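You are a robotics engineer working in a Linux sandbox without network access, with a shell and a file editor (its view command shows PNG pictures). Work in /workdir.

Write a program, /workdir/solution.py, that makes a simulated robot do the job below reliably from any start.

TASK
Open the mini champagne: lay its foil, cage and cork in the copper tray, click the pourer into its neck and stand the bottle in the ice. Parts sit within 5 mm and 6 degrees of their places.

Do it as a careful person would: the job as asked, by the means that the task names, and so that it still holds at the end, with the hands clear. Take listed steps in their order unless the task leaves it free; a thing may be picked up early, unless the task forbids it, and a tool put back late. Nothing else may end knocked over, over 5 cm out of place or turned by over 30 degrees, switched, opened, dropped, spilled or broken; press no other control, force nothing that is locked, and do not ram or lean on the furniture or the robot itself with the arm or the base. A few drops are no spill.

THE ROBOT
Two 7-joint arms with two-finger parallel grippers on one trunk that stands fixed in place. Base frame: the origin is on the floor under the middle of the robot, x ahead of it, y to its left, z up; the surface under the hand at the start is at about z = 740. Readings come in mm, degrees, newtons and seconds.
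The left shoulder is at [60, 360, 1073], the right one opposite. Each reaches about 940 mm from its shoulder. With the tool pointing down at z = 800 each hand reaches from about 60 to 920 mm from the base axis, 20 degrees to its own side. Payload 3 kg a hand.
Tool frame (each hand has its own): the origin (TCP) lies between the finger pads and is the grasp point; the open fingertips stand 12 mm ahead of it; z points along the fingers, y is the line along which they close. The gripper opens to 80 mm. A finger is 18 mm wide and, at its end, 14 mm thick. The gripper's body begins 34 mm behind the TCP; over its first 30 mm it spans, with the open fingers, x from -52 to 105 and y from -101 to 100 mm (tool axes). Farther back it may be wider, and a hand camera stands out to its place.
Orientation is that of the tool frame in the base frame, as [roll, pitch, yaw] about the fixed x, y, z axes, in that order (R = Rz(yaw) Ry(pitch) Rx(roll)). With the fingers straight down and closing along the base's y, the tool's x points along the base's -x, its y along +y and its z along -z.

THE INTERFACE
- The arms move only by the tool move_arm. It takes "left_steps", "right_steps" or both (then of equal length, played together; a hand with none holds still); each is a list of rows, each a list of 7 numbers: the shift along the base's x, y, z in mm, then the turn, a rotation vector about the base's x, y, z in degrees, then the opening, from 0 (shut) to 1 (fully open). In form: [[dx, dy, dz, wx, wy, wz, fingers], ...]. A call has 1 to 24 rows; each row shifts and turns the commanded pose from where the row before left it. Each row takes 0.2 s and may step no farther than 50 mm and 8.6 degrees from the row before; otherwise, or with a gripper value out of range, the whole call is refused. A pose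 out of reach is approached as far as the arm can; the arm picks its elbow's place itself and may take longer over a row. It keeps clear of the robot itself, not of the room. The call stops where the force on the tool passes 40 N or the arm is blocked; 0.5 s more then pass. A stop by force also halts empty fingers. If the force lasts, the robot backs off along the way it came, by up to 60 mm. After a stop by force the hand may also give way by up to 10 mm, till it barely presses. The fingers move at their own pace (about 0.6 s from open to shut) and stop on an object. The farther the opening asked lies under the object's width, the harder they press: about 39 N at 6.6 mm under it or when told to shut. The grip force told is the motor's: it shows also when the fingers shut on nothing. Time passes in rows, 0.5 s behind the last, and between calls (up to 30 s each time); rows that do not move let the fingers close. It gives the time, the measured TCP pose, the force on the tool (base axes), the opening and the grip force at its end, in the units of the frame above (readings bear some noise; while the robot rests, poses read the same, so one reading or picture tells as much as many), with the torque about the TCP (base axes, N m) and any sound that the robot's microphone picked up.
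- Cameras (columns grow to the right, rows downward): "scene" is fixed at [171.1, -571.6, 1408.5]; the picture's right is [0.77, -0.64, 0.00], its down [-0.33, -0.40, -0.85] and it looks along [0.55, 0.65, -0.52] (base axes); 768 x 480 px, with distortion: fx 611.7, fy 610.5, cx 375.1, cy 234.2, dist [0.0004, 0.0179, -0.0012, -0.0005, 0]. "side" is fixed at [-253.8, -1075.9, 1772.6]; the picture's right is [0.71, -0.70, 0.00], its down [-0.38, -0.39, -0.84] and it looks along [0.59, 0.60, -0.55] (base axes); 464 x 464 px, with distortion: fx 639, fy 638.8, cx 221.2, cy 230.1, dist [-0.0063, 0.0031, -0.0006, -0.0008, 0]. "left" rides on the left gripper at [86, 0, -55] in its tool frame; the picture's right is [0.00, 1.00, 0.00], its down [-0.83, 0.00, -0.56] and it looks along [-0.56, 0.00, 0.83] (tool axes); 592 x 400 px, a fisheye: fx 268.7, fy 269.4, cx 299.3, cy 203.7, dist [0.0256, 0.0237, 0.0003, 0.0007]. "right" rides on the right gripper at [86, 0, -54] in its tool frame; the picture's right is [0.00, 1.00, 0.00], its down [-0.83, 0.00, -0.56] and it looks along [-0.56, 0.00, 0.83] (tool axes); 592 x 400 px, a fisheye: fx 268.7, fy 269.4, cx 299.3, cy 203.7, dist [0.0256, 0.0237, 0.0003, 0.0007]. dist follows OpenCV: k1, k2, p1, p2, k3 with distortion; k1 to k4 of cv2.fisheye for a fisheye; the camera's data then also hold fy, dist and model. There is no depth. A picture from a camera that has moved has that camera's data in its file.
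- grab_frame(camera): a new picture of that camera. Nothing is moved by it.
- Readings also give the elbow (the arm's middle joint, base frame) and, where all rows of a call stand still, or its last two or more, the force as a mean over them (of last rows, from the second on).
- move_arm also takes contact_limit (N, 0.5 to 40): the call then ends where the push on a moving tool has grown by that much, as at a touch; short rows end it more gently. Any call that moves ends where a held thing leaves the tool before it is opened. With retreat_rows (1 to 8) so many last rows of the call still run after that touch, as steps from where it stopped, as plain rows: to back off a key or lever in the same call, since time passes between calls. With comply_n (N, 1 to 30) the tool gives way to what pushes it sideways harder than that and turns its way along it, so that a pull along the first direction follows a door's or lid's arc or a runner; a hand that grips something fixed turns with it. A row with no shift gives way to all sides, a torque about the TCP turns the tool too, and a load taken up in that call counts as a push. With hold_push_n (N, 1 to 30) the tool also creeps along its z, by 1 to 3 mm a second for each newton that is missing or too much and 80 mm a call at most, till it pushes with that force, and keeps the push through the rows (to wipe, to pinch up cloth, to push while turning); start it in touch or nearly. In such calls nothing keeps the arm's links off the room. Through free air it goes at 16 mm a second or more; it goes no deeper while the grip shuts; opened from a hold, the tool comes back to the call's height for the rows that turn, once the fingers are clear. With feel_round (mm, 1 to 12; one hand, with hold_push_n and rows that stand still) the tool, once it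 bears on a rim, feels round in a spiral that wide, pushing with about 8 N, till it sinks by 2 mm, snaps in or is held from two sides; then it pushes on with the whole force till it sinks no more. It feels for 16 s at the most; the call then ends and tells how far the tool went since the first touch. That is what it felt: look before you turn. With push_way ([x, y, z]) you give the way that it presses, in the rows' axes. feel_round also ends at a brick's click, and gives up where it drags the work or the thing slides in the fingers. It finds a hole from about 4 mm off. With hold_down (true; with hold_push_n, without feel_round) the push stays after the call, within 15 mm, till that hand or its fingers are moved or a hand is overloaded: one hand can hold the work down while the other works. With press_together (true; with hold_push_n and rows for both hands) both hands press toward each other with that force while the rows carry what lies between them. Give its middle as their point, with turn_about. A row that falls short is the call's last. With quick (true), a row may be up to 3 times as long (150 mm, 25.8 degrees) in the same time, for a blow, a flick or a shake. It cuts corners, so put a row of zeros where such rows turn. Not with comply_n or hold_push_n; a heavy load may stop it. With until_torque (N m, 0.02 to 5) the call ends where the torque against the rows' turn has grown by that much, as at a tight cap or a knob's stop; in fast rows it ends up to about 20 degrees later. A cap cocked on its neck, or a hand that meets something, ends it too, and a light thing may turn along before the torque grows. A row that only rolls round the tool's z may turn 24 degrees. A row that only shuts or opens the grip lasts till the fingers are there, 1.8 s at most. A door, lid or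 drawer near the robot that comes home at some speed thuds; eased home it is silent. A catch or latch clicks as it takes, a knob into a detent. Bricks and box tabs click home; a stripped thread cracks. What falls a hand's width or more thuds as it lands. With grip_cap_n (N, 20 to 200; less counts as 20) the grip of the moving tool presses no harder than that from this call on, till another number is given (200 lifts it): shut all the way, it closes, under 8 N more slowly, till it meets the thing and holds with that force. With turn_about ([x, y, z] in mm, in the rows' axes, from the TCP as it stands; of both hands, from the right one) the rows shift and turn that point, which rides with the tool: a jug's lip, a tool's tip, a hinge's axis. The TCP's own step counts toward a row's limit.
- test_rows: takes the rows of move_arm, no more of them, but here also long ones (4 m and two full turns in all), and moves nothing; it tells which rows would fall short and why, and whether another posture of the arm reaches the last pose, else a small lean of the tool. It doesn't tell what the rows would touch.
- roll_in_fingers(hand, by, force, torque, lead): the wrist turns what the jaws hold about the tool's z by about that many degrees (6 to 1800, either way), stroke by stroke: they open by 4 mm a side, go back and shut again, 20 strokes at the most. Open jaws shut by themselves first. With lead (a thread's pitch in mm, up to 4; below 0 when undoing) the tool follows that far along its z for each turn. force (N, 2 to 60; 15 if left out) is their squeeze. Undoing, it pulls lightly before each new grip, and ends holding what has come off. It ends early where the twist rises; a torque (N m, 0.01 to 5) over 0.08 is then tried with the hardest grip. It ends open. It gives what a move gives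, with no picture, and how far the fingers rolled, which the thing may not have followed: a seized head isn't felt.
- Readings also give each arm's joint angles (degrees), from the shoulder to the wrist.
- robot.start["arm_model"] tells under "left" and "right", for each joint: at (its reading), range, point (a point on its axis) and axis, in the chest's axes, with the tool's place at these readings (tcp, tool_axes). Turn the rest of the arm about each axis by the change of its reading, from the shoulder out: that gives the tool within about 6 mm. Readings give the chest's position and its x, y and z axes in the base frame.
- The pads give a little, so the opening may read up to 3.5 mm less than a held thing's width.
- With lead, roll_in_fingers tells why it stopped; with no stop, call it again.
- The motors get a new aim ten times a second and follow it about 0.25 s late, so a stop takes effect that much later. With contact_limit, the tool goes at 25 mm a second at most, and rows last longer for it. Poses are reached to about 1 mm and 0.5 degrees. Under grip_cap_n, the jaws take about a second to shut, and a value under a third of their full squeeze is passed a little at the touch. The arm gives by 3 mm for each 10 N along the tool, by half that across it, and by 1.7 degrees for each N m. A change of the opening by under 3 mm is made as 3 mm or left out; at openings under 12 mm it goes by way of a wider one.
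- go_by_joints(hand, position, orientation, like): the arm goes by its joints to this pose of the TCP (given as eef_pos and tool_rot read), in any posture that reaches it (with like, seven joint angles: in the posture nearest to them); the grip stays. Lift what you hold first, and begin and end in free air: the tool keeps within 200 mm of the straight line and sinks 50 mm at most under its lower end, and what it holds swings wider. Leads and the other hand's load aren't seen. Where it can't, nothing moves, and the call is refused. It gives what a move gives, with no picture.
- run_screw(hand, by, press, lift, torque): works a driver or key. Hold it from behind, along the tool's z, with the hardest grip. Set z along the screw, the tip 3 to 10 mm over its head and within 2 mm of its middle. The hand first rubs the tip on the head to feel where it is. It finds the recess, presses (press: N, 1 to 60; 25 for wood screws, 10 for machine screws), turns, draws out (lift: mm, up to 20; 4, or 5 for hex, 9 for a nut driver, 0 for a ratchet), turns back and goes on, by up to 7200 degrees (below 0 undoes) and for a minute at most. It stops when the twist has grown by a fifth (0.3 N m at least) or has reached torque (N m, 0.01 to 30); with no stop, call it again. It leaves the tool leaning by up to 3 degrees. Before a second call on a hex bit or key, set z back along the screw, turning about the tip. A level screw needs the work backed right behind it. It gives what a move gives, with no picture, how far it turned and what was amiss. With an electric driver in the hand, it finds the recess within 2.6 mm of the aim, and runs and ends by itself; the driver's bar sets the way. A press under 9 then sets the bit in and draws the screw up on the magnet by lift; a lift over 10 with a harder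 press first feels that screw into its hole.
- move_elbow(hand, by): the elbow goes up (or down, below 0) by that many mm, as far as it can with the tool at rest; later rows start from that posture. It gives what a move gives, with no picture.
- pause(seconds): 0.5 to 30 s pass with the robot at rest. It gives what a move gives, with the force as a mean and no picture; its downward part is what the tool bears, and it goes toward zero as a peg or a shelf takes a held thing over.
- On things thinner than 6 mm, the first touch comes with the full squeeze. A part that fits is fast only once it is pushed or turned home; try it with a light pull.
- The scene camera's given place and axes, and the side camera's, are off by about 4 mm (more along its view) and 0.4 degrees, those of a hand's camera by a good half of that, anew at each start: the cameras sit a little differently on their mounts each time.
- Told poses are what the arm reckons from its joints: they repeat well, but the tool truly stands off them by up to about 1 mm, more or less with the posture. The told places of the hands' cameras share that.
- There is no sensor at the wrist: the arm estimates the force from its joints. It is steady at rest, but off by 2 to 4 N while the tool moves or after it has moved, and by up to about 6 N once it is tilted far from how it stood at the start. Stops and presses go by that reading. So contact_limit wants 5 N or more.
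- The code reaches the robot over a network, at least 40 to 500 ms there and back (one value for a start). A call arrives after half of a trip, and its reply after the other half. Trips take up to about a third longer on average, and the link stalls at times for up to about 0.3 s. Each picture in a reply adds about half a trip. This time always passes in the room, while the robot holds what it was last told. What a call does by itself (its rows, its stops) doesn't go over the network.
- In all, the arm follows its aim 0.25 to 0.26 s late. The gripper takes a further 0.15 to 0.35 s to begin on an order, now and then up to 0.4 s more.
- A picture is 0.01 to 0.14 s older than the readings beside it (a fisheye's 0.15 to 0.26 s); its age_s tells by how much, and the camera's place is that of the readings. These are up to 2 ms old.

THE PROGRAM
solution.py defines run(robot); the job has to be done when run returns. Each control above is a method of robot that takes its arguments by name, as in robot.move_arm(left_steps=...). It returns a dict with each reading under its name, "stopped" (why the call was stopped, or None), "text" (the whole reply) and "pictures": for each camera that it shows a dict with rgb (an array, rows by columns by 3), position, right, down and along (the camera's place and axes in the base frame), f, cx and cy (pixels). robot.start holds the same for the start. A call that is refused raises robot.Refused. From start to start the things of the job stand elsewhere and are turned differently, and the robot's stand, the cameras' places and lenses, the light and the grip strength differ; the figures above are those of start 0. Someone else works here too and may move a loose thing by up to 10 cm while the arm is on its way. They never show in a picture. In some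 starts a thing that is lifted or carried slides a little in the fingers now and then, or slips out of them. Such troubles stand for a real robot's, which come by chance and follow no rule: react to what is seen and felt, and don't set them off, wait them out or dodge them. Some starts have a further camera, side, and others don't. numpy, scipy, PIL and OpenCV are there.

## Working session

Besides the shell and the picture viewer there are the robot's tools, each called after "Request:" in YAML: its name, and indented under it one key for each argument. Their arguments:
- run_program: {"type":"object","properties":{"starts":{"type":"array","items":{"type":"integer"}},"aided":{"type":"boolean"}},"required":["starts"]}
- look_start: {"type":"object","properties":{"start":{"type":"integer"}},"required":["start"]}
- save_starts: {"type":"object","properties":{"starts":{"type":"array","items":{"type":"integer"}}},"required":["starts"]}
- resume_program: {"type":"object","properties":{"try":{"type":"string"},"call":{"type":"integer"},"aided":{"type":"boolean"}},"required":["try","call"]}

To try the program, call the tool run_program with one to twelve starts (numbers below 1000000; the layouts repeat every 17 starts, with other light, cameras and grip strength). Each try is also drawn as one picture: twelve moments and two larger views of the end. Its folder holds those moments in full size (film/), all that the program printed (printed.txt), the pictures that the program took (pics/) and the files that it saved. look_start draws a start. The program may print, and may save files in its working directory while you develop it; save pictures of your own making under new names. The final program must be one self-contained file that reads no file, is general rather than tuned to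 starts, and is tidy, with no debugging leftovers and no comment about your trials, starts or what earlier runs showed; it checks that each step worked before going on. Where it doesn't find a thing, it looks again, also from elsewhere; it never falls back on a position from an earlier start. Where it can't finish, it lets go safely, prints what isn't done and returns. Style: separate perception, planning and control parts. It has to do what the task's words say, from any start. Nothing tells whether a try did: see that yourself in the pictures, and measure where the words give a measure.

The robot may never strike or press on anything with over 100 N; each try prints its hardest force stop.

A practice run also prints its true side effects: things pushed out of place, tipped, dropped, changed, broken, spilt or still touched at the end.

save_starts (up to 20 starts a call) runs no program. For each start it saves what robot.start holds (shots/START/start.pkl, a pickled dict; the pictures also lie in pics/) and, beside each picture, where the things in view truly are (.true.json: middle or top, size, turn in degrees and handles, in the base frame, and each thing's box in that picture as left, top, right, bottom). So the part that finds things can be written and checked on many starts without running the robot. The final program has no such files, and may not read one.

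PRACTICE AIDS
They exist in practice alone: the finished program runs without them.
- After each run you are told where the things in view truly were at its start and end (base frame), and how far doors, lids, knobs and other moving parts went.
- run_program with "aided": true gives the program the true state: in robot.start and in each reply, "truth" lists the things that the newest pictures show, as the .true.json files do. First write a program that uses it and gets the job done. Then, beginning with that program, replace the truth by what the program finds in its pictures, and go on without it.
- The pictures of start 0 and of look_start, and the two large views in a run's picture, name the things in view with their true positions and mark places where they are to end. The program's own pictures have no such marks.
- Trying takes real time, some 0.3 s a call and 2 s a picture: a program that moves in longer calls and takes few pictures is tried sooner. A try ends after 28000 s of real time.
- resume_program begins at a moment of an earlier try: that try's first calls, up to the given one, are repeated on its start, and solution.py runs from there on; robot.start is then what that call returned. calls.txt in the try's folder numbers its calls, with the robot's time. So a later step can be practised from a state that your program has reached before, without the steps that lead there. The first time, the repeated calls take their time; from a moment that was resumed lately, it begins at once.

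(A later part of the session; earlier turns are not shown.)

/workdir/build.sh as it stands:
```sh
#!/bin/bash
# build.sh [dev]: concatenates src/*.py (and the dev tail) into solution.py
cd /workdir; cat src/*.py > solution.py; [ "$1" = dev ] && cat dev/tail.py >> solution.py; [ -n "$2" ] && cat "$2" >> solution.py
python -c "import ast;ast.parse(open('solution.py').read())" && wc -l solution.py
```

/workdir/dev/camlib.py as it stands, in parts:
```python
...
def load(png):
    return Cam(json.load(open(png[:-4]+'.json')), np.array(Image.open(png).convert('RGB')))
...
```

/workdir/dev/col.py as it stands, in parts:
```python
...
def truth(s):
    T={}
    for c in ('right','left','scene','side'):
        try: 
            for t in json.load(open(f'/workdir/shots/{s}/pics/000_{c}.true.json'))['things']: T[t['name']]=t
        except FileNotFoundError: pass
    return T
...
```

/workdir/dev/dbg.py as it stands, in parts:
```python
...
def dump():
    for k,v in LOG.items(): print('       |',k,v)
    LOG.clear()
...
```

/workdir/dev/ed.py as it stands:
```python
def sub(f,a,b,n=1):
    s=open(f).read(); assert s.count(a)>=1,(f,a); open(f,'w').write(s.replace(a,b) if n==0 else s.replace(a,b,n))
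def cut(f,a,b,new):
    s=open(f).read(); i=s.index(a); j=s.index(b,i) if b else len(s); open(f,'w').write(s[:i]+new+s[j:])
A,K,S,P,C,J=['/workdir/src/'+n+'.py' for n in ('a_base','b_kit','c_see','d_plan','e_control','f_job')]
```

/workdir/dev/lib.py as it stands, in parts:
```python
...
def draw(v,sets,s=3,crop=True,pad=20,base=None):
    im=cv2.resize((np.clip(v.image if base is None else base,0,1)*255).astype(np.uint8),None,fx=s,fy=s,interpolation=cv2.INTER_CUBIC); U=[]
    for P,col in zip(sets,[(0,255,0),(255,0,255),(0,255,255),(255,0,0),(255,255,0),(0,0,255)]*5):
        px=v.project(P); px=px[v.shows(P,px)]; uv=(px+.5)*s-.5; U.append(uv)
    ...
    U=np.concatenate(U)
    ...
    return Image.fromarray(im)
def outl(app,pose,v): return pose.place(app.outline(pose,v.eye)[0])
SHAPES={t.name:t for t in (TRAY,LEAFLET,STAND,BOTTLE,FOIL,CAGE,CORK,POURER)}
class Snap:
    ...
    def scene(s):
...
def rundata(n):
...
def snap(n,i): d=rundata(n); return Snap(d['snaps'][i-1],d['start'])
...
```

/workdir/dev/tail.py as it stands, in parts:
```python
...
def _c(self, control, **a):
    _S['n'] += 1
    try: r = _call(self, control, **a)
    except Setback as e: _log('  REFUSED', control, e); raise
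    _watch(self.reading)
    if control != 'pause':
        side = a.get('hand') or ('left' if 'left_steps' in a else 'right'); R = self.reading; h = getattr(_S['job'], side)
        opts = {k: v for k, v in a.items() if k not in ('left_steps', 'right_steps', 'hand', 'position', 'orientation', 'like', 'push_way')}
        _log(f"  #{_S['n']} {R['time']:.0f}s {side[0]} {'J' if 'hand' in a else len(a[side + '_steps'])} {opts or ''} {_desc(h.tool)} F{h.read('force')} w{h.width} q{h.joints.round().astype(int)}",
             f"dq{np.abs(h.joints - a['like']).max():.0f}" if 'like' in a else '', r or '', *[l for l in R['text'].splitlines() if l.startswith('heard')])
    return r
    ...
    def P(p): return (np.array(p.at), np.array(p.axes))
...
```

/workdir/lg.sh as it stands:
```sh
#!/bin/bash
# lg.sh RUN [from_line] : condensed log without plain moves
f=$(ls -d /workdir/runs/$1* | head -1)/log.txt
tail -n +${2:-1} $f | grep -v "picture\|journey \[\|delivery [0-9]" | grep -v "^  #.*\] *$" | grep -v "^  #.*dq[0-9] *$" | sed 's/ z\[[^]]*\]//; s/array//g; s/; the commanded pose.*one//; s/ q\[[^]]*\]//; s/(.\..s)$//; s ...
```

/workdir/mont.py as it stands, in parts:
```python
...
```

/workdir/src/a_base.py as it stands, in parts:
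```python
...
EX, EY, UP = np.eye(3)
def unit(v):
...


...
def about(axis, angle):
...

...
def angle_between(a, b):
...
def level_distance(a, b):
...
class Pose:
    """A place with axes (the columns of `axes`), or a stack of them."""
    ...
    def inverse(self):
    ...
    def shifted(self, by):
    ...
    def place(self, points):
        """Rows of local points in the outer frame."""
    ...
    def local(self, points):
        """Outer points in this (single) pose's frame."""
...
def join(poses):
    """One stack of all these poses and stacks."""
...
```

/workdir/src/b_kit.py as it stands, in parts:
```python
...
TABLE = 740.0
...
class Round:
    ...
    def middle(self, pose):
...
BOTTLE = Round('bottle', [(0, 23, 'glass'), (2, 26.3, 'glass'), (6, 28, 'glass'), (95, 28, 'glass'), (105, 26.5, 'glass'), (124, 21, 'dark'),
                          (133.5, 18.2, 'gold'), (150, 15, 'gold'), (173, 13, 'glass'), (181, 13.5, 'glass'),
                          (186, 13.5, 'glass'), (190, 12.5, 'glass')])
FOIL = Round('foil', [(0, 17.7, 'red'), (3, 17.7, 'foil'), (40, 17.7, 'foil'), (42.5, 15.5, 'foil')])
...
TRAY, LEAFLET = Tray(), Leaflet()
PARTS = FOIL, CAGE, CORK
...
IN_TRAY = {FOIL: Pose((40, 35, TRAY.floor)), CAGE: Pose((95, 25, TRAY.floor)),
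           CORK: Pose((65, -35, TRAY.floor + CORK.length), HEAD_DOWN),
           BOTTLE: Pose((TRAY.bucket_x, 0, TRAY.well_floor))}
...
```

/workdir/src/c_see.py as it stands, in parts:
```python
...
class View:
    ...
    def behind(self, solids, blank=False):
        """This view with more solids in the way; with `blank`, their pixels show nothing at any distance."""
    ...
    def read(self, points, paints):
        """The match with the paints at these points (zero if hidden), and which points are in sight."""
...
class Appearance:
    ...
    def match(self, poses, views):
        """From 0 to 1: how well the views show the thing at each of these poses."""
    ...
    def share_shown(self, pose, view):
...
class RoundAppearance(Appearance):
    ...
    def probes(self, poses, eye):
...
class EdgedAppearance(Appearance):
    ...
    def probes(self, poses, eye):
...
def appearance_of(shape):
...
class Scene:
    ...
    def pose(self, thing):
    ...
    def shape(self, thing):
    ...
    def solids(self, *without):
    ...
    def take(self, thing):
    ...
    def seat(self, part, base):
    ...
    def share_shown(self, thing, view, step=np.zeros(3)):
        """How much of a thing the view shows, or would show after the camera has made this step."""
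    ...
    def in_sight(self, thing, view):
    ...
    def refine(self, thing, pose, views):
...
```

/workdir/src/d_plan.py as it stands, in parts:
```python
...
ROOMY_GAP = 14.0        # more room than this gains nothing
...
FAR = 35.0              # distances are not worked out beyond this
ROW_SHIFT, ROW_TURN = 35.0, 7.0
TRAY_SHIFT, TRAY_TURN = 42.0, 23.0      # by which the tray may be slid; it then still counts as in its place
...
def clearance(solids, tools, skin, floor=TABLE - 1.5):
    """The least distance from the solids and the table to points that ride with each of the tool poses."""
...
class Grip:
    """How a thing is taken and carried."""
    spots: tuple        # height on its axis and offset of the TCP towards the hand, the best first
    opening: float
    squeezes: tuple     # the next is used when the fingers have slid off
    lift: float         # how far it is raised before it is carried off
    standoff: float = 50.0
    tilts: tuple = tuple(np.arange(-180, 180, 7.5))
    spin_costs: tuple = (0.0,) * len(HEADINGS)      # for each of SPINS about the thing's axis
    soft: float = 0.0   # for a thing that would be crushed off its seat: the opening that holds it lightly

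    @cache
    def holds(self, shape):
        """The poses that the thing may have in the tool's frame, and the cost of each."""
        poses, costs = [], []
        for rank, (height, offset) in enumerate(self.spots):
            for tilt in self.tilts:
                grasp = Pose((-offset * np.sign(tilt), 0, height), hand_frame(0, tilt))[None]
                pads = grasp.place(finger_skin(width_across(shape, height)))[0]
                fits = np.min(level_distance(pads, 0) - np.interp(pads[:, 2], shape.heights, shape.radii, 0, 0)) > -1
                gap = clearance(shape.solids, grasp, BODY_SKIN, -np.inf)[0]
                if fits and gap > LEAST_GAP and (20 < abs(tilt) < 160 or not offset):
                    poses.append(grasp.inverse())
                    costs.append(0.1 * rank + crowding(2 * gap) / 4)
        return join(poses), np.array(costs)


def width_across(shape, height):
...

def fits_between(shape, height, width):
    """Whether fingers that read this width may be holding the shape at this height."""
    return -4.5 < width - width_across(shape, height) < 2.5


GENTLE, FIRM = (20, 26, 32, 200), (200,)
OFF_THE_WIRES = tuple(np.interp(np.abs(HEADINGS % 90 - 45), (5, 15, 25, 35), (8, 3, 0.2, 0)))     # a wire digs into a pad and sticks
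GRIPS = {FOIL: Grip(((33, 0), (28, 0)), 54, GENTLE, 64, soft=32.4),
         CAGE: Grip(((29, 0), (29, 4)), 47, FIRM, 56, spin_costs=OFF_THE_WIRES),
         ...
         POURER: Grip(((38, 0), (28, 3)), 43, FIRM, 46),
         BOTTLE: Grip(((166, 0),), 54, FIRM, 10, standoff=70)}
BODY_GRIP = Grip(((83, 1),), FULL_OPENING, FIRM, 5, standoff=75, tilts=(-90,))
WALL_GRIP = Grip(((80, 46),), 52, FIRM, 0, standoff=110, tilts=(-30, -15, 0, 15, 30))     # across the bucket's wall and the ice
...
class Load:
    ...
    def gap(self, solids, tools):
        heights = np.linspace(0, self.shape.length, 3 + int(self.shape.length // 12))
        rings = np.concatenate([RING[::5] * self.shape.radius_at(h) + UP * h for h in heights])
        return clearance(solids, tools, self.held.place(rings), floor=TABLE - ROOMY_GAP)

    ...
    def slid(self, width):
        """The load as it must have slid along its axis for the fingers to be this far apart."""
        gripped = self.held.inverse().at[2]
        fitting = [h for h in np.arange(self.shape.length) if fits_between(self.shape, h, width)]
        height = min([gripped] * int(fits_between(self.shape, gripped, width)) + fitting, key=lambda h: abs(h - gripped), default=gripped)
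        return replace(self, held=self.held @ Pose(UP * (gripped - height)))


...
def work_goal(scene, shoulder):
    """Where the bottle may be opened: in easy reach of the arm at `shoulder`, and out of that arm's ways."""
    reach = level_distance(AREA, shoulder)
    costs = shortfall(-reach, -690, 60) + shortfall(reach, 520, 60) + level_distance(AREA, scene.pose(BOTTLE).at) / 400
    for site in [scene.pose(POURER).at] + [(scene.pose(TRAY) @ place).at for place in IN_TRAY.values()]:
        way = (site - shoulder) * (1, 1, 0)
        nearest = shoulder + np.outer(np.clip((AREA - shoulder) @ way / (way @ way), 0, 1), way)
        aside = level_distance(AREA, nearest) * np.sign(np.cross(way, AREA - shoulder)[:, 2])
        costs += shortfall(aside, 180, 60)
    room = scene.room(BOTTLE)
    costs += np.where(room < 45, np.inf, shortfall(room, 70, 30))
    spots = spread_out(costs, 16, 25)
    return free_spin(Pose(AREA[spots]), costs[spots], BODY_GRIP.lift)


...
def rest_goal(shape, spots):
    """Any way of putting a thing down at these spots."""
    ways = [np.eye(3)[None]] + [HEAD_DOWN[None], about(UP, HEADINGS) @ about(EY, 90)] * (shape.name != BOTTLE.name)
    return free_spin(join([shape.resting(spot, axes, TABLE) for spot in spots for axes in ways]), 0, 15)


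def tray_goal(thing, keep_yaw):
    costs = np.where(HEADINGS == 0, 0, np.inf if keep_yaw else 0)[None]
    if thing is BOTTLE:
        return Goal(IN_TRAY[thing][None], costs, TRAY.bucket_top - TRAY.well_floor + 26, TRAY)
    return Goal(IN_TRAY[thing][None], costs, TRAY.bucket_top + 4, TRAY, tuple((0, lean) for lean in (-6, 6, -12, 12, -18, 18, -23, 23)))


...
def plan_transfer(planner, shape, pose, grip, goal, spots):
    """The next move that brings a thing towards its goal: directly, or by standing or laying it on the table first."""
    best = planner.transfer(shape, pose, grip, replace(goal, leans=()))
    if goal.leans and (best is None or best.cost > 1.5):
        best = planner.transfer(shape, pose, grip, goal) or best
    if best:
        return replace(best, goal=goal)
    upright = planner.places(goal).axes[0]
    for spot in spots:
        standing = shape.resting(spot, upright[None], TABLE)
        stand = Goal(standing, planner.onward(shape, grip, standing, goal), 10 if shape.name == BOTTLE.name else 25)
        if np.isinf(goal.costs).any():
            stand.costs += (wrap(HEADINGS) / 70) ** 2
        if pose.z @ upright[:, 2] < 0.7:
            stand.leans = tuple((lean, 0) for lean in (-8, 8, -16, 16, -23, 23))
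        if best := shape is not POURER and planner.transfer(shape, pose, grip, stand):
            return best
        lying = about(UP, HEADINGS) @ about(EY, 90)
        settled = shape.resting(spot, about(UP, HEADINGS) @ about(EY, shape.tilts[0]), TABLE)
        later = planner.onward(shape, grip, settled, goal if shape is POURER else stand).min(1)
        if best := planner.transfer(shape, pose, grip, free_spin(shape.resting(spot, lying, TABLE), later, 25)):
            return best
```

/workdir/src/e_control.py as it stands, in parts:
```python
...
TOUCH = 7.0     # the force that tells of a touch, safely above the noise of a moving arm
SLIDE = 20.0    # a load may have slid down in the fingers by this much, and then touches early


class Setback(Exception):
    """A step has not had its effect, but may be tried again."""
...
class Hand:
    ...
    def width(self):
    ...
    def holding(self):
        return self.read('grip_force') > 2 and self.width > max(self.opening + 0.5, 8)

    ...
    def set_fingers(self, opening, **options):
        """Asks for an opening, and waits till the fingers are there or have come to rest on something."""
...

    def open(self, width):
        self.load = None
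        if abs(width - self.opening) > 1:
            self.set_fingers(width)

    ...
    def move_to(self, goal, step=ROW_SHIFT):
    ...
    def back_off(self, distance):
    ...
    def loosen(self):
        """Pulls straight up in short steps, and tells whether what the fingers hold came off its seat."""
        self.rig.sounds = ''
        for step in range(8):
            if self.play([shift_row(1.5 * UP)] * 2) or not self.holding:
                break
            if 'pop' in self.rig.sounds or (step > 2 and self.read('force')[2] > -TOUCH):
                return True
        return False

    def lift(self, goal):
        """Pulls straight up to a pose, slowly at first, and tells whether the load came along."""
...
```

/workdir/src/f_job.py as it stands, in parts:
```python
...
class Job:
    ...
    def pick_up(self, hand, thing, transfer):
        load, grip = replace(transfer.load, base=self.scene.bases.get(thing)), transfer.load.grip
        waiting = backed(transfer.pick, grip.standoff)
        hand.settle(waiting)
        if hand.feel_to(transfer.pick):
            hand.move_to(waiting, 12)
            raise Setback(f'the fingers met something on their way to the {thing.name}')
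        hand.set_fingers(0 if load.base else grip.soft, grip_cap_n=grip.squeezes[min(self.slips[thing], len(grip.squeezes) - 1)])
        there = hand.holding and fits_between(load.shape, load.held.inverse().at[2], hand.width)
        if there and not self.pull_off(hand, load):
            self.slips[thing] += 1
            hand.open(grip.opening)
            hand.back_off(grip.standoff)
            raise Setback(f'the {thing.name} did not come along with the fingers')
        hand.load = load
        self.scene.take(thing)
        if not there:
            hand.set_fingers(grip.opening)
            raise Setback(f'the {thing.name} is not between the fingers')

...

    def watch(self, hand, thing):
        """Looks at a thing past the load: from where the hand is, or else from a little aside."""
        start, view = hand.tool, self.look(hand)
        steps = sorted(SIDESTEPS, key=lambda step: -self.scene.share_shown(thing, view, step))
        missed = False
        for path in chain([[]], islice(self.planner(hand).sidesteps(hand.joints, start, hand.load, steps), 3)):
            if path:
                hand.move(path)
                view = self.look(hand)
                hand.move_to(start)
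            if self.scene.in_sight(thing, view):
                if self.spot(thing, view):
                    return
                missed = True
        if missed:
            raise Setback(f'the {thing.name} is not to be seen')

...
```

```bash
cd /workdir; ./lg.sh 048_start111 | sed -n '/approach foil/,$p' | head -30;  ./lg.sh 048_start128 | tail -22
```

```text
 approach foil cost 1.5 pick [618.6 148.6 942.7] h10 t8 l0 anchor tray 
 #58 125s r 2 [618.1 148.8 953.7] h10 t8 l0 F[-0.9 1.3 -0.3] w34.2 heard: pop
 confirm tray True [ 752.8 -144.5 740. ] y-29.8 ERR [ -1.2 0.5 -48. ] yaw 0.2 tilt 0.0/0 
 carry [ 804.9 -134. 777. ] h-10 t8 l-0 
 lower -0.1 
 confirm foil False 
 find foil False 
 confirm foil True [ 807.9 -131.9 744. ] y-109.5 ERR [0.9 2.1 0.3] yaw -2.5 tilt 0.0/0 
 misplacement foil 3.7 
 approach raised NoWay('there is no way to take the foil') (12.9s)
 #77 180s l 24 {'contact_limit': 7.0} [619.9 151.1 824.7] h120 t-90 l0 F[-0.8 -1.5 2.5] w55.8 stopped in row 3 (left hand): touch; the commanded pose now lies on the row'
SCORE foil 1.1/z765/t0 cage 390.3/z933/t0 cork 395.4/z931/t0 bottle 280.8/z835/t0 yaws -51 -51 pourer z777
 confirm bottle True [625.8 150.6 740.4] y-90.7 ERR [5.7 0.7 0.4] yaw 2.3 tilt 0.1/0 
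 approach foil cost 1.5 pick [625.7 150.9 943.4] h19 t7 l-0 anchor tray 
 confirm bottle True [625.7 150.7 740.4] y-90.7 ERR [5.7 0.8 0.4] yaw 2.3 tilt 0.0/0 
 approach foil cost 1.5 pick [625.7 150.9 943.4] h19 t8 l-0 anchor tray 
 confirm bottle True [625.5 150.9 740.3] y-90.7 ERR [5.6 0.9 0.3] yaw 2.3 tilt 0.0/0 
 approach foil cost 1.5 pick [625.6 150.9 943.3] h19 t7 l0 anchor tray 
 confirm bottle True [625.8 150.7 740.3] y-90.7 ERR [5.8 0.9 0.3] yaw 2.3 tilt 0.1/0 
 approach foil cost 1.5 pick [625.8 151. 943.3] h19 t7 l-0 anchor tray 
 confirm tray True [ 755.2 -146.2 740. ] y-29.9 ERR [ -0.8 -0.2 -48. ] yaw 0.1 tilt 0.0/0 
 carry [ 807.3 -135.8 777. ] h-10 t8 l0 
 #180 301s r 20 {'contact_limit': 5} [ 807.4 -135.3 782.6] h-10 t8 l-0 F[ 0.7 -1.3 -0.3] w33.0 stopped in row 19 (right hand): touch; the commanded pose now lies on the r
 #181 302s r 6 {'contact_limit': 5} [ 807.7 -135.2 782.1] h-10 t8 l-0 F[ 0.7 -1.4 0.1] w33.0 stopped in row 5 (right hand): touch; the commanded pose now lies on the row'
 lower 5.1 
 confirm foil False 
 find foil False 
 confirm foil True [ 801.9 -131.6 744. ] y-119.9 ERR [ 0.9 2.4 -0.7] yaw 2.1 tilt 0.0/0 
 misplacement foil 6.8 
 confirm foil False 
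 find foil True [ 889.6 -486.5 782.5] y0.0 ERR [ 88.6 -352.5 -4.8] yaw 122.0 tilt 180.0/0 
 approach raised NoWay('there is no way to take the foil') (13.3s)
 #195 344s l 24 {'contact_limit': 7.0} [618.6 151.3 824.4] h120 t-90 l0 F[ 0.8 -0.1 0.9] w55.4 stopped in row 3 (left hand): touch; the commanded pose now lies on the row
SCORE foil 7.3/z766/t0 cork 399.6/z931/t0 bottle 283.0/z835/t0 yaws -63 pourer z777
```

```bash
cd /workdir; sed -i 's/ w{h.width} q/ w{h.width}\/{h.read(\x27grip_force\x27):.0f} q/' dev/tail.py; cd dev; export OMP_NUM_THREADS=1 OPENBLAS_NUM_THREADS=1; cat > /tmp/t.py <<'E'
exec(open('lib.py').read())
run=(48,111); S=rundata(run)['snaps']; k=[k for k,x in enumerate(S) if 'foil' in x['poses']][0]
ims=[]
for j in (k,k+1):
    s=snap(run,j+1); sc=s.scene(); v=s.view.behind(sc.solids(FOIL)); app=appearance_of(FOIL); p=sc.poses[FOIL]; t=s.truth['foil']['centre']
    q=Pose((t[0],t[1],744)); P,pa,w=app.probes(q[None],v.eye); val,sh=v.read(P,pa); val=val[0]; P=P[0]
    print(p.at,t,app.match(q[None],[v]),sh[0][w>0].mean(),val[w>0].mean(),val[w==0].mean())
    ims.append(draw(v,[P[(w>0)&(val>.5)],P[(w>0)&(val<=.5)],P[(w==0)&(val<.5)],P[(w==0)&(val>=.5)]],s=4,pad=150).resize((700,700)))
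W=Image.new('RGB',(1400,700))
for i,im in enumerate(ims): W.paste(im,(700*i,0))
W.save('/tmp/a.png')
E
python /tmp/t.py; grep -n "^50\|^49\|^51" ../runs/048_start128/calls.txt | cut -c1-200
```

```text
[ 805.57 -133.47  744.  ] [807.0, -134.0, 765.0] [0.] 0.0 0.0 0.0
[ 805.57 -133.47  744.  ] [807.0, -134.0, 765.0] [0.81] 1.0 0.9425348198662201 0.1339082612345616
49:49 102.7 s move_arm
50:50 105.5 s move_arm
51:51 107.4 s move_arm
```

View /tmp/a.png

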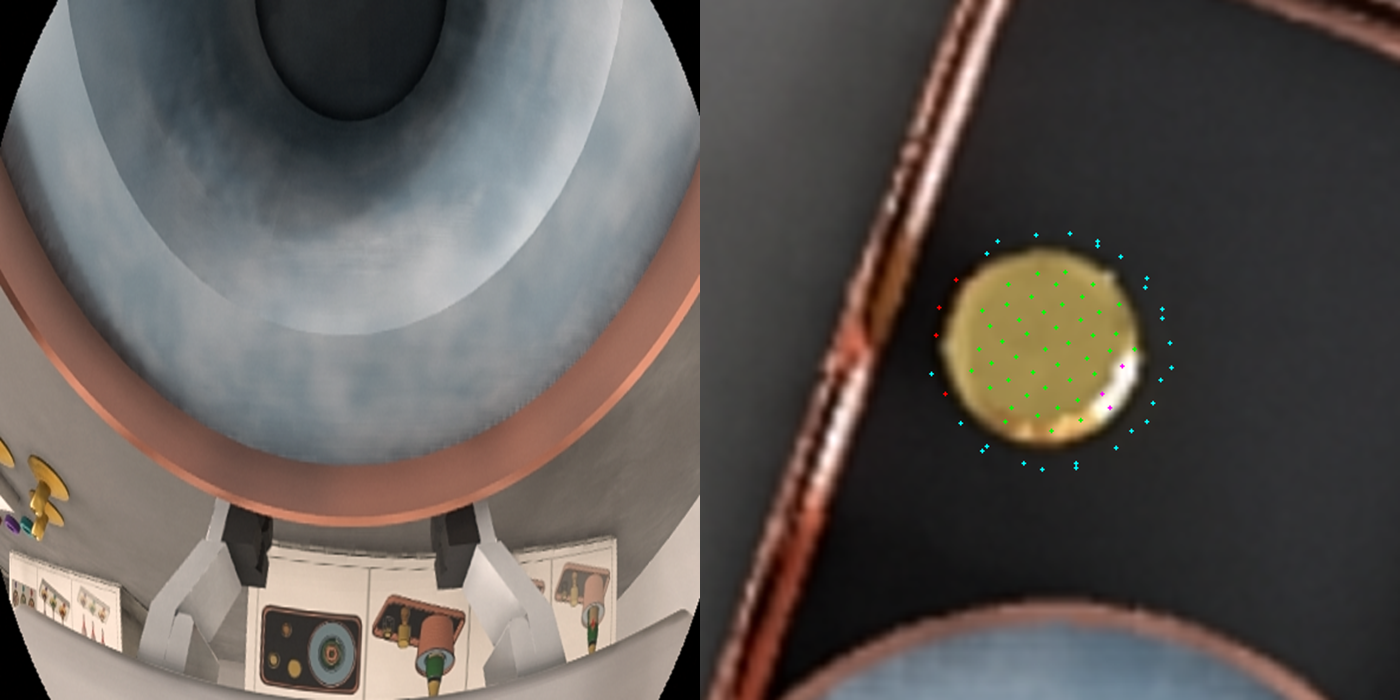

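```bash
cd /workdir/dev; export OMP_NUM_THREADS=1 OPENBLAS_NUM_THREADS=1; cat > q24.py <<'E'
exec(open('lib.py').read())
R={}
for run in [(40,s) for s in (110,112,113,114,116,117,119,120,121)]+[(48,s) for s in (111,112,113,118,122,125)]:
    S=rundata(run)['snaps']
    for k,x in enumerate(S):
        if x['side']!='right' or x['load'] or 'tray' not in x['truth']: continue
        names=[p for p in (*PARTS,BOTTLE) if p.name in x['poses'] and p.name in x['truth'] and level_distance(x['poses'][p.name][0],(Pose(*x['poses']['tray'])@IN_TRAY[p]).at)<6]
        if not names: continue
        s=snap(run,k+1); sc=s.scene(); tt=s.truth['tray']; T=Pose(tt['centre'],about(UP,tt['yaw']))
        tray=None
        for p in names:
            d=np.linalg.norm(p.middle(sc.poses[p])-s.view.eye)
            if not sc.in_sight(p,s.view) and p is not BOTTLE or d>340 or angle_between(unit(p.middle(sc.poses[p])-s.view.eye),s.view.pose.z)>35: continue
            if tray is None: tray=sc.refine(TRAY,sc.poses[TRAY],[s.view.behind(sc.solids(TRAY))])[0]
            q=sc.refine(p,sc.poses[p],[s.view.behind(sc.solids(p))])[0]
            true=T.local(np.array(s.truth[p.name]['centre'],float))[:2]
            m=q.at+q.z*(95 if p is BOTTLE else p.length/2)
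            R.setdefault((p.name,'near' if d<220 else 'far'),[]).append([np.linalg.norm(sc.poses[TRAY].local(m)[:2]-true),np.linalg.norm(tray.local(m)[:2]-true)])
for k,v in sorted(R.items()): v=np.array(v); print(k,len(v),'known tray',v[:,0].mean().round(1),v[:,0].max().round(1),'same view',v[:,1].mean().round(1),v[:,1].max().round(1))
E
python q24.py; grep -h "misplacement cage\|confirm cage\|twist" ../runs/048_start122/log.txt | cut -c1-150; cat > y21.py <<'E'
def run(robot):
    def go(w, dz=0, n=1, **k):
        return robot.move_arm(right_steps=[[0, 0, dz, 0, 0, 0, w / 80]] * n, **k)
    def s(r): return f"{r['right_width']}/{r['right_grip_force']}"
    def T(r): return [(t['name'][-4:], t['centre'], t.get('tilt')) for t in r['truth'] if 'foil' in t['name'] or 'cage' in t['name']]
    go(0, grip_cap_n=20); print(s(go(0)))
    for i in range(8):
        r = go(0, 1.5, 2); print(s(r), r['right_eef_pos'][2], r['right_force'], 'pop' in r['text'])
        if 'pop' in r['text']: break
    go(42); r = go(42); print('open', s(r), T(r))
    for w in (37, 36, 35.5, 35, 34.5, 34, 33.5, 33):
        out = []
        for i in range(2):
            r0 = go(42); r = go(w); r2 = go(w, 0, 3); out.append(f"{s(r0)}>{s(r)}>{s(r2)}")
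        print(w, *out)
    print(T(r2))
E
cd ..; ./build.sh x dev/y21.py
```

```text
('bottle', 'far') 17 known tray 1.5 2.7 same view 1.4 2.7
('bottle', 'near') 12 known tray 2.2 3.6 same view 1.4 3.0
('cage', 'far') 32 known tray 2.2 6.0 same view 1.6 3.0
('cage', 'near') 42 known tray 1.9 7.2 same view 1.7 9.1
('cork', 'far') 36 known tray 2.1 4.3 same view 1.5 4.8
('cork', 'near') 24 known tray 1.6 2.8 same view 1.1 2.5
('foil', 'far') 44 known tray 3.3 8.7 same view 2.2 6.8
('foil', 'near') 54 known tray 1.9 8.6 same view 1.5 8.7
    twist 7.0 err 1.3
    twist 0.0 err 1.1
    confirm cage True [660.8 -90.7 744. ] y-175.4 z[0. 0. 1.] ERR [-1.2  0.3  0.5] yaw 1.6 tilt 0.0/0 (0.1s)
    misplacement cage 1.0 (0.0s)
    confirm cage True [660. -91. 744.] y-175.4 z[-0.  0.  1.] ERR [-2.  -0.   0.5] yaw 1.6 tilt 0.0/0 (0.0s)
    misplacement cage 1.5 (0.0s)
    confirm cage True [658.9 -91.1 744. ] y-175.4 z[-0.  0.  1.] ERR [-3.1 -0.1  0.5] yaw 1.6 tilt 0.0/0 (0.0s)
    misplacement cage 2.4 (0.0s)
    confirm cage True [659.  -91.4 744. ] y-175.4 z[-0.  0.  1.] ERR [-3.  -0.4  0.5] yaw 1.6 tilt 0.0/0 (0.0s)
    misplacement cage 2.4 (0.0s)
2189 solution.py
```

Request:
resume_program:
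  try: "048_start128"
  call: 50
  aided: true

```text
start 128: the program ran to its end; ended at 167 s after 55 calls; force stops 0; side effects: mini is still touched; mini foil is still touched; picture: runs/049_start128/film.png
truly, at the start (base frame, mm): chiller tray middle [798.0, -129.0, 788.0], turned -9.0 degrees; mini champagne bottle middle [761.0, 172.0, 835.0], turned -91.0 degrees; gold foil middle [761.0, 172.0, 932.0], turned -91.0 degrees; copper pourer middle [635.0, 10.0, 777.0], turned -90.0 degrees
truly, at the end (base frame, mm): chiller tray middle [756.0, -146.0, 788.0], turned -30.0 degrees; mini champagne bottle middle [620.0, 150.0, 835.0], turned -93.0 degrees; gold foil middle [620.0, 150.0, 933.0], turned -94.0 degrees; copper pourer middle [635.0, 10.0, 777.0], turned -90.0 degrees
33.7/18.9
33.7/18.8 943.4 [1.6, -0.7, -4.6] False
33.7/18.3 945.2 [1.6, -0.7, -9.6] False
32.3/18.6 952.0 [-0.2, -0.4, 0.8] True
open 42.6/0.1 [('foil', [620.0, 150.0, 933.0], 0)]
37 42.6/0.0>37.6/0.0>37.6/0.1 42.6/0.0>37.6/0.1>37.6/0.1
36 42.6/0.0>37.6/0.0>37.6/0.1 42.6/0.0>36.0/0.0>36.0/0.1
35.5 41.9/0.0>37.0/0.1>37.0/0.0 41.9/0.0>35.3/0.0>35.3/0.1
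35 42.2/0.0>37.3/0.1>34.3/0.0 42.2/0.0>34.3/0.1>34.3/0.0
34.5 42.2/0.0>34.3/0.0>34.3/0.1 42.2/0.1>34.3/0.1>34.3/0.1
34 42.2/0.0>34.3/0.0>34.3/0.0 42.2/0.0>34.3/0.1>34.3/0.1
33.5 42.2/0.1>33.7/1.6>33.7/1.3 41.6/0.0>33.7/1.2>33.7/1.0
33 41.9/0.1>33.7/2.4>33.7/2.5 41.6/0.2>33.7/4.3>33.7/4.0
[('foil', [620.0, 150.0, 933.0], 0)]
```

```bash
cd /workdir/dev; export OMP_NUM_THREADS=1 OPENBLAS_NUM_THREADS=1; cat > /tmp/e.py <<'E'
from ed import *
sub(C,"        return self.read('grip_force') > 2 and self.width > max(self.opening + 0.5, 8)","        return self.read('grip_force') > 1 and self.width > 8")
sub(C,"    def open(self, width):",'''    def grip_lightly(self, width):
        """Closes a little further each time, till the fingers just hold. They make no small steps, so each try starts from wider."""
        for opening in np.arange(width - 1, width - 5, -0.6):
            self.set_fingers(opening + 8)
            self.set_fingers(opening)
            if self.read('grip_force') > 3:
                break

    def open(self, width):''')
sub(C,"(step > 2 and","(step > 1 and")
sub(P,"    soft: float = 0.0   # for a thing that would be crushed off its seat: the opening that holds it lightly\n","    light: bool = False     # the thing is squeezed only to loosen it, and is then carried in a light grip\n")
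sub(P,"soft=32.4","light=True")
sub(P,"FIRM, 10, standoff=70","FIRM, HOVER, standoff=70")
sub(P,"FIRM, 5, standoff=75","FIRM, HOVER, standoff=75")
sub(P,"ROW_SHIFT, ROW_TURN =","SLIDE = 20.0            # a load may slide down in the fingers by this much, and then touches early\nHOVER = SLIDE + 5       # so it is carried at least this high\nROW_SHIFT, ROW_TURN =")
sub(C,"SLIDE = 20.0    # a load may have slid down in the fingers by this much, and then touches early\n","")
sub(P,"for axes in ways]), 0, 15)","for axes in ways]), 0, HOVER)")
sub(P,"standing, goal), 10 if shape.name == BOTTLE.name else 25)","standing, goal), HOVER)")
sub(P,"TABLE), later, 25))","TABLE), later, HOVER))")
sub(P,"costs[spots], BODY_GRIP.lift)","costs[spots], HOVER)")
sub(P,"TRAY.well_floor + 26, TRAY)","TRAY.well_floor + HOVER, TRAY)")
sub(P,"        return clearance(solids, tools, self.held.place(rings), floor=TABLE - ROOMY_GAP)","        sunk = join([tools, tools.shifted(-SLIDE / 2 * UP)])\n        return clearance(solids, sunk, self.held.place(rings), floor=TABLE - ROOMY_GAP)")
cut(J,"        hand.set_fingers(0 if load.base","    def watch(",'''        width = width_across(load.shape, load.held.inverse().at[2])
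        if load.base or not grip.light:
            hand.set_fingers(0, grip_cap_n=grip.squeezes[min(self.slips[thing], len(grip.squeezes) - 1)])
        else:
            hand.grip_lightly(width)
        there = hand.holding and fits_between(width, hand.width)
        if there and not self.pull_off(hand, load, width):
            self.slips[thing] += 1
            hand.open(grip.opening)
            hand.back_off(grip.standoff)
            raise Setback(f'the {thing.name} did not come along with the fingers')
        hand.load = load
        self.scene.take(thing)
        if not there:
            hand.set_fingers(grip.opening)
            raise Setback(f'the {thing.name} is not between the fingers')

    def pull_off(self, hand, load, width):
        """Lifts a thing off its seat. One that would be crushed is let drop back once it is loose, and is taken again lightly."""
        pick = hand.tool
        if load.base and load.grip.light:
            if not hand.loosen():
                return False
            hand.set_fingers(load.grip.opening)
            hand.move_to(pick, 5)
            hand.grip_lightly(width)
        return hand.lift(pick.shifted(load.grip.lift * UP))

''')
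cut(P,"def fits_between(","GENTLE, FIRM",'''def fits_between(width, reading):
    """Whether fingers with this reading may be holding something of this width."""
    return -4.5 < reading - width < 2.5


''')
cut(P,"        fitting = [h for h","        return replace(self, held",'''        fitting = [h for h in (gripped, *np.arange(self.shape.length)) if fits_between(width_across(self.shape, h), width)]
        height = min(fitting, key=lambda h: abs(h - gripped), default=gripped)
''')
E
PYTHONPATH=. python /tmp/e.py; cat > q24.py <<'E'
exec(open('lib.py').read())
rows=[]
for run in [(40,s) for s in (110,112,113,114,116,117,119,120,121)]+[(48,s) for s in (111,112,113,118,122,125)]:
    S=rundata(run)['snaps']
    for k,x in enumerate(S):
        if x['side']!='right' or x['load'] or 'tray' not in x['truth']: continue
        names=[p for p in (*PARTS,BOTTLE) if p.name in x['poses'] and p.name in x['truth'] and level_distance(x['poses'][p.name][0],(Pose(*x['poses']['tray'])@IN_TRAY[p]).at)<6]
        if not names: continue
        s=snap(run,k+1); sc=s.scene(); tt=s.truth['tray']; T=Pose(tt['centre'],about(UP,tt['yaw']))
        tray=None
        for p in names:
            mid=p.middle(sc.poses[p]); d=np.linalg.norm(mid-s.view.eye); off=angle_between(unit(mid-s.view.eye),s.view.pose.z)
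            if not sc.in_sight(p,s.view) and p is not BOTTLE or d>340 or off>35: continue
            if tray is None: tray,ts=sc.refine(TRAY,sc.poses[TRAY],[s.view.behind(sc.solids(TRAY))])
            q,sup=sc.refine(p,sc.poses[p],[s.view.behind(sc.solids(p))])
            c=np.array(s.truth[p.name]['centre'],float); true=T.local(c)[:2]
            m=q.at+q.z*(95 if p is BOTTLE else p.length/2)
            w=unit((mid-s.view.eye)*(1,1,0)); F=np.stack([w,np.cross(UP,w),UP],1)
            site=T.local(c); 
            rows.append(dict(run=run,k=k+1,p=p.name,d=d,slant=angle_between(unit(s.view.eye-mid),UP),rel=np.linalg.norm(tray.local(m)[:2]-true),pe=(m-c)@F,te=((tray.place((site*(1,1,0))[None])[0]-c*(1,1,0)-740*UP)@F),sup=sup,ts=ts,sh=sc.share_shown(TRAY,s.view.behind(sc.solids(TRAY)))))
pickle.dump(rows,open('/tmp/rows.pkl','wb'))
for r in rows:
    if r['rel']>3: print(r['run'],r['k'],r['p'],*[np.round(r[k],1) for k in ('d','slant','rel','pe','te','sup','ts','sh')])
for p in ('foil','cage','cork'):
  for lo,hi in ((0,20),(20,40),(40,55),(55,90)):
    R=[r for r in rows if r['p']==p and lo<=r['slant']<hi]
    if R: print(p,lo,len(R),'part',np.mean([r['pe'] for r in R],0).round(1),np.std([r['pe'] for r in R],0).round(1),'tray',np.mean([r['te'] for r in R],0).round(1),np.std([r['te'] for r in R],0).round(1))
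E
python q24.py
```

```text
(40, 110) 14 foil 184.3 63.4 4.2 [-4.6 -1.4 -0.6] [-0.4 -1.3 -1.6] 1.0 0.9 0.8
(40, 110) 14 cage 137.4 51.1 6.1 [5.6 0.1 0.9] [-0.4 -0.9 -1.6] 0.5 0.9 0.8
(40, 110) 29 cork 326.6 16.3 3.4 [ 0.6 -3.1  0.1] [ 0.3  0.3 -0.4] 0.6 0.9 0.7
(40, 112) 23 cage 183.9 59.6 9.1 [ 7.5 -0.7  1. ] [-1.6 -0.8 -0.9] 0.7 0.9 0.7
(40, 112) 29 cork 260.6 12.8 3.5 [-0.3 -3.3  0.1] [ 1.8 -0.5  0.5] 0.5 1.0 0.9
(40, 112) 33 foil 286.1 47.5 3.1 [-4.4  1.1 -0.2] [-1.5  0.3 -1.5] 1.0 0.9 0.9
(40, 113) 30 foil 328.7 10.9 6.4 [6.3 3.8 0. ] [ 0.8  0.6 -0. ] 0.7 0.8 0.8
(40, 114) 23 foil 173.5 40.2 3.9 [-2.6 -0.8  0.1] [-1.5 -4.5  1. ] 0.8 0.6 0.4
(40, 114) 23 cage 148.4 23.3 4.7 [ 0.2 -0.3  0.2] [-2.5 -4.2  1.1] 0.9 0.6 0.4
(40, 116) 28 foil 199.7 64.8 3.0 [-3.1  0.1 -1.2] [-0.2  0.7 -1.3] 1.0 0.8 0.7
(40, 116) 39 bottle 211.5 60.2 3.0 [-3.8  0.8 -0.1] [-0.8  0.5 -1.2] 0.8 0.9 0.8
(40, 119) 11 foil 153.6 23.4 3.3 [-1.4 -2.6  0. ] [-2.   0.6 -0.7] 0.5 0.7 0.7
(40, 119) 24 cage 187.0 61.5 9.1 [9.7 0.1 0.8] [ 0.6 -0.3 -0.3] 0.7 0.9 0.7
(40, 119) 27 foil 285.8 47.2 3.1 [-2.9 -0.1  0. ] [ 0.   0.7 -1.1] 0.9 0.8 0.9
(40, 119) 37 cork 329.2 15.8 4.6 [ 0.5 -3.1  0.1] [-1.   1.2  0.1] 0.6 0.8 0.7
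(40, 119) 38 foil 286.2 47.4 3.2 [-2.8 -0.1  0.2] [ 0.2  0.9 -0.8] 1.0 0.8 0.8
(40, 119) 39 foil 190.1 73.5 8.7 [ 9.3 -0.8 -2.2] [ 0.7 -2.3 -0.5] 0.9 0.8 0.6
(40, 119) 41 foil 191.4 73.7 8.7 [ 9.4 -1.1 -2.5] [ 0.8 -2.5 -0.6] 1.0 0.8 0.6
(40, 120) 45 foil 317.9 13.6 5.9 [5.2 2.9 0.1] [-0.5  1.   0.2] 0.9 0.9 0.7
(40, 121) 29 foil 285.0 46.8 3.1 [-3.7 -0.5 -0.1] [-0.7  0.1 -1. ] 1.0 0.9 0.7
(48, 113) 50 foil 300.9 11.3 6.8 [8.2 2.4 0.1] [1.5 1.4 0.7] 0.7 0.8 0.6
(48, 113) 51 cage 282.9 45.8 3.0 [ 2.  -0.4  0.5] [-1.   0.2 -0.5] 0.8 1.0 0.8
(48, 122) 29 foil 239.4 59.1 3.6 [-3.9 -2.1 -0.8] [-0.7 -0.5 -1.9] 1.0 0.9 0.6
(48, 122) 31 foil 287.2 46.9 3.2 [-4.5 -1.4 -0.4] [-1.6  0.1 -2.1] 0.9 0.9 0.8
(48, 122) 32 cage 175.9 36.0 6.5 [4.9 0.5 1. ] [-1.6  0.2 -1.1] 0.5 0.9 0.6
(48, 125) 29 cork 332.6 15.8 4.8 [-2.6  1.5  0. ] [ 1.1 -1.5  0.3] 0.6 0.9 0.6
foil 0 17 part [ 1.2  1.2 -0.5] [2.7 1.6 0.9] tray [-0.   0.6 -0.2] [1.1 1.2 0.5]
foil 20 21 part [-0.6 -0.3 -0.7] [1.1 1.2 0.8] tray [-0.6 -0.  -0.8] [0.9 1.  0.4]
foil 40 44 part [-2.3 -0.7 -0.1] [1.2 0.8 0.3] tray [-0.8 -0.3 -1.1] [0.7 0.9 0.6]
foil 55 16 part [-0.5 -0.8 -1.2] [4.  0.6 0.8] tray [-0.7 -0.6 -1. ] [0.8 0.8 0.5]
cage 0 2 part [-1.3 -1.   1. ] [0.2 0.1 0.1] tray [-1.6 -0.9 -0.7] [0.  0.  0.1]
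cage 20 26 part [-0.3 -0.2  0.6] [1.8 0.8 0.2] tray [-1.  -0.3 -0.9] [1.  1.3 0.7]
cage 40 31 part [ 0.2 -0.6  0.4] [1.7 0.7 0.2] tray [-0.7 -0.2 -1.2] [0.6 0.7 0.4]
cage 55 15 part [ 0.6 -0.7  0.4] [3.3 0.7 0.4] tray [-0.7 -0.6 -0.8] [0.9 0.8 0.3]
cork 0 9 part [-0.4 -0.9  0.1] [1.4 1.9 0. ] tray [ 0.1 -0.2 -0. ] [1.1 1.2 0.4]
cork 20 32 part [-1.3 -0.6  0.1] [0.9 0.6 0.1] tray [-0.9 -0.  -1. ] [0.7 0.6 0.3]
cork 40 15 part [-1.  -0.4  0. ] [1.5 0.2 0.2] tray [-1.1  0.1 -1.1] [0.7 0.4 0.5]
cork 55 4 part [-0.6 -0.5 -0. ] [0.7 0.5 0.3] tray [-0.4 -1.2 -0.7] [0.2 1.4 0.3]
```

```bash
cd /workdir/dev; export OMP_NUM_THREADS=1 OPENBLAS_NUM_THREADS=1; cat > q25.py <<'E'
exec(open('lib.py').read())
ims=[]
for run,k,n in [((40,110),14,'cage'),((40,112),23,'cage'),((40,119),39,'foil'),((48,113),50,'foil'),((40,120),45,'foil'),((48,125),29,'cork'),((40,121),29,'foil'),((48,122),32,'cage')]:
    s=snap(run,k); sc=s.scene(); p=SHAPES[n]; v=s.view.behind(sc.solids(p)); q,sup=sc.refine(p,sc.poses[p],[v]); app=appearance_of(p)
    c=np.array(s.truth[n]['centre'],float); t=sc.poses[p].shifted((c-p.middle(sc.poses[p]))*(1,1,0))
    im=draw(v,[outl(app,t,v),outl(app,q,v)],s=6,pad=60); im=im.resize((450,int(450*im.height/im.width))); ims.append(im); print(n,(sc.poses[p].at-t.at).round(1),(q.at-t.at).round(1))
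W=Image.new('RGB',(1800,1100))
for i,im in enumerate(ims): W.paste(im,(450*(i%4),550*(i//4)))
W.save('/tmp/a.png')
E
python q25.py
```

```text
cage [0.5 0.2 0. ] [0.7 5.6 0.4]
cage [0.7 0.2 0. ] [7.  2.8 0.5]
foil [-2.5  0.1  0. ] [ 1.5  9.2 -2.4]
foil [ 0.6 -0.5  0. ] [ 7.8 -3.4 -0.1]
foil [-0.4 -0.3  0. ] [ 5.9  0.6 -0.1]
cork [1.2 0.3 0. ] [3.  0.2 0. ]
foil [-0.5 -0.5  0. ] [-3.3 -1.8 -0.4]
cage [-2. -0.  0.] [-4.9 -0.8  0.5]
```

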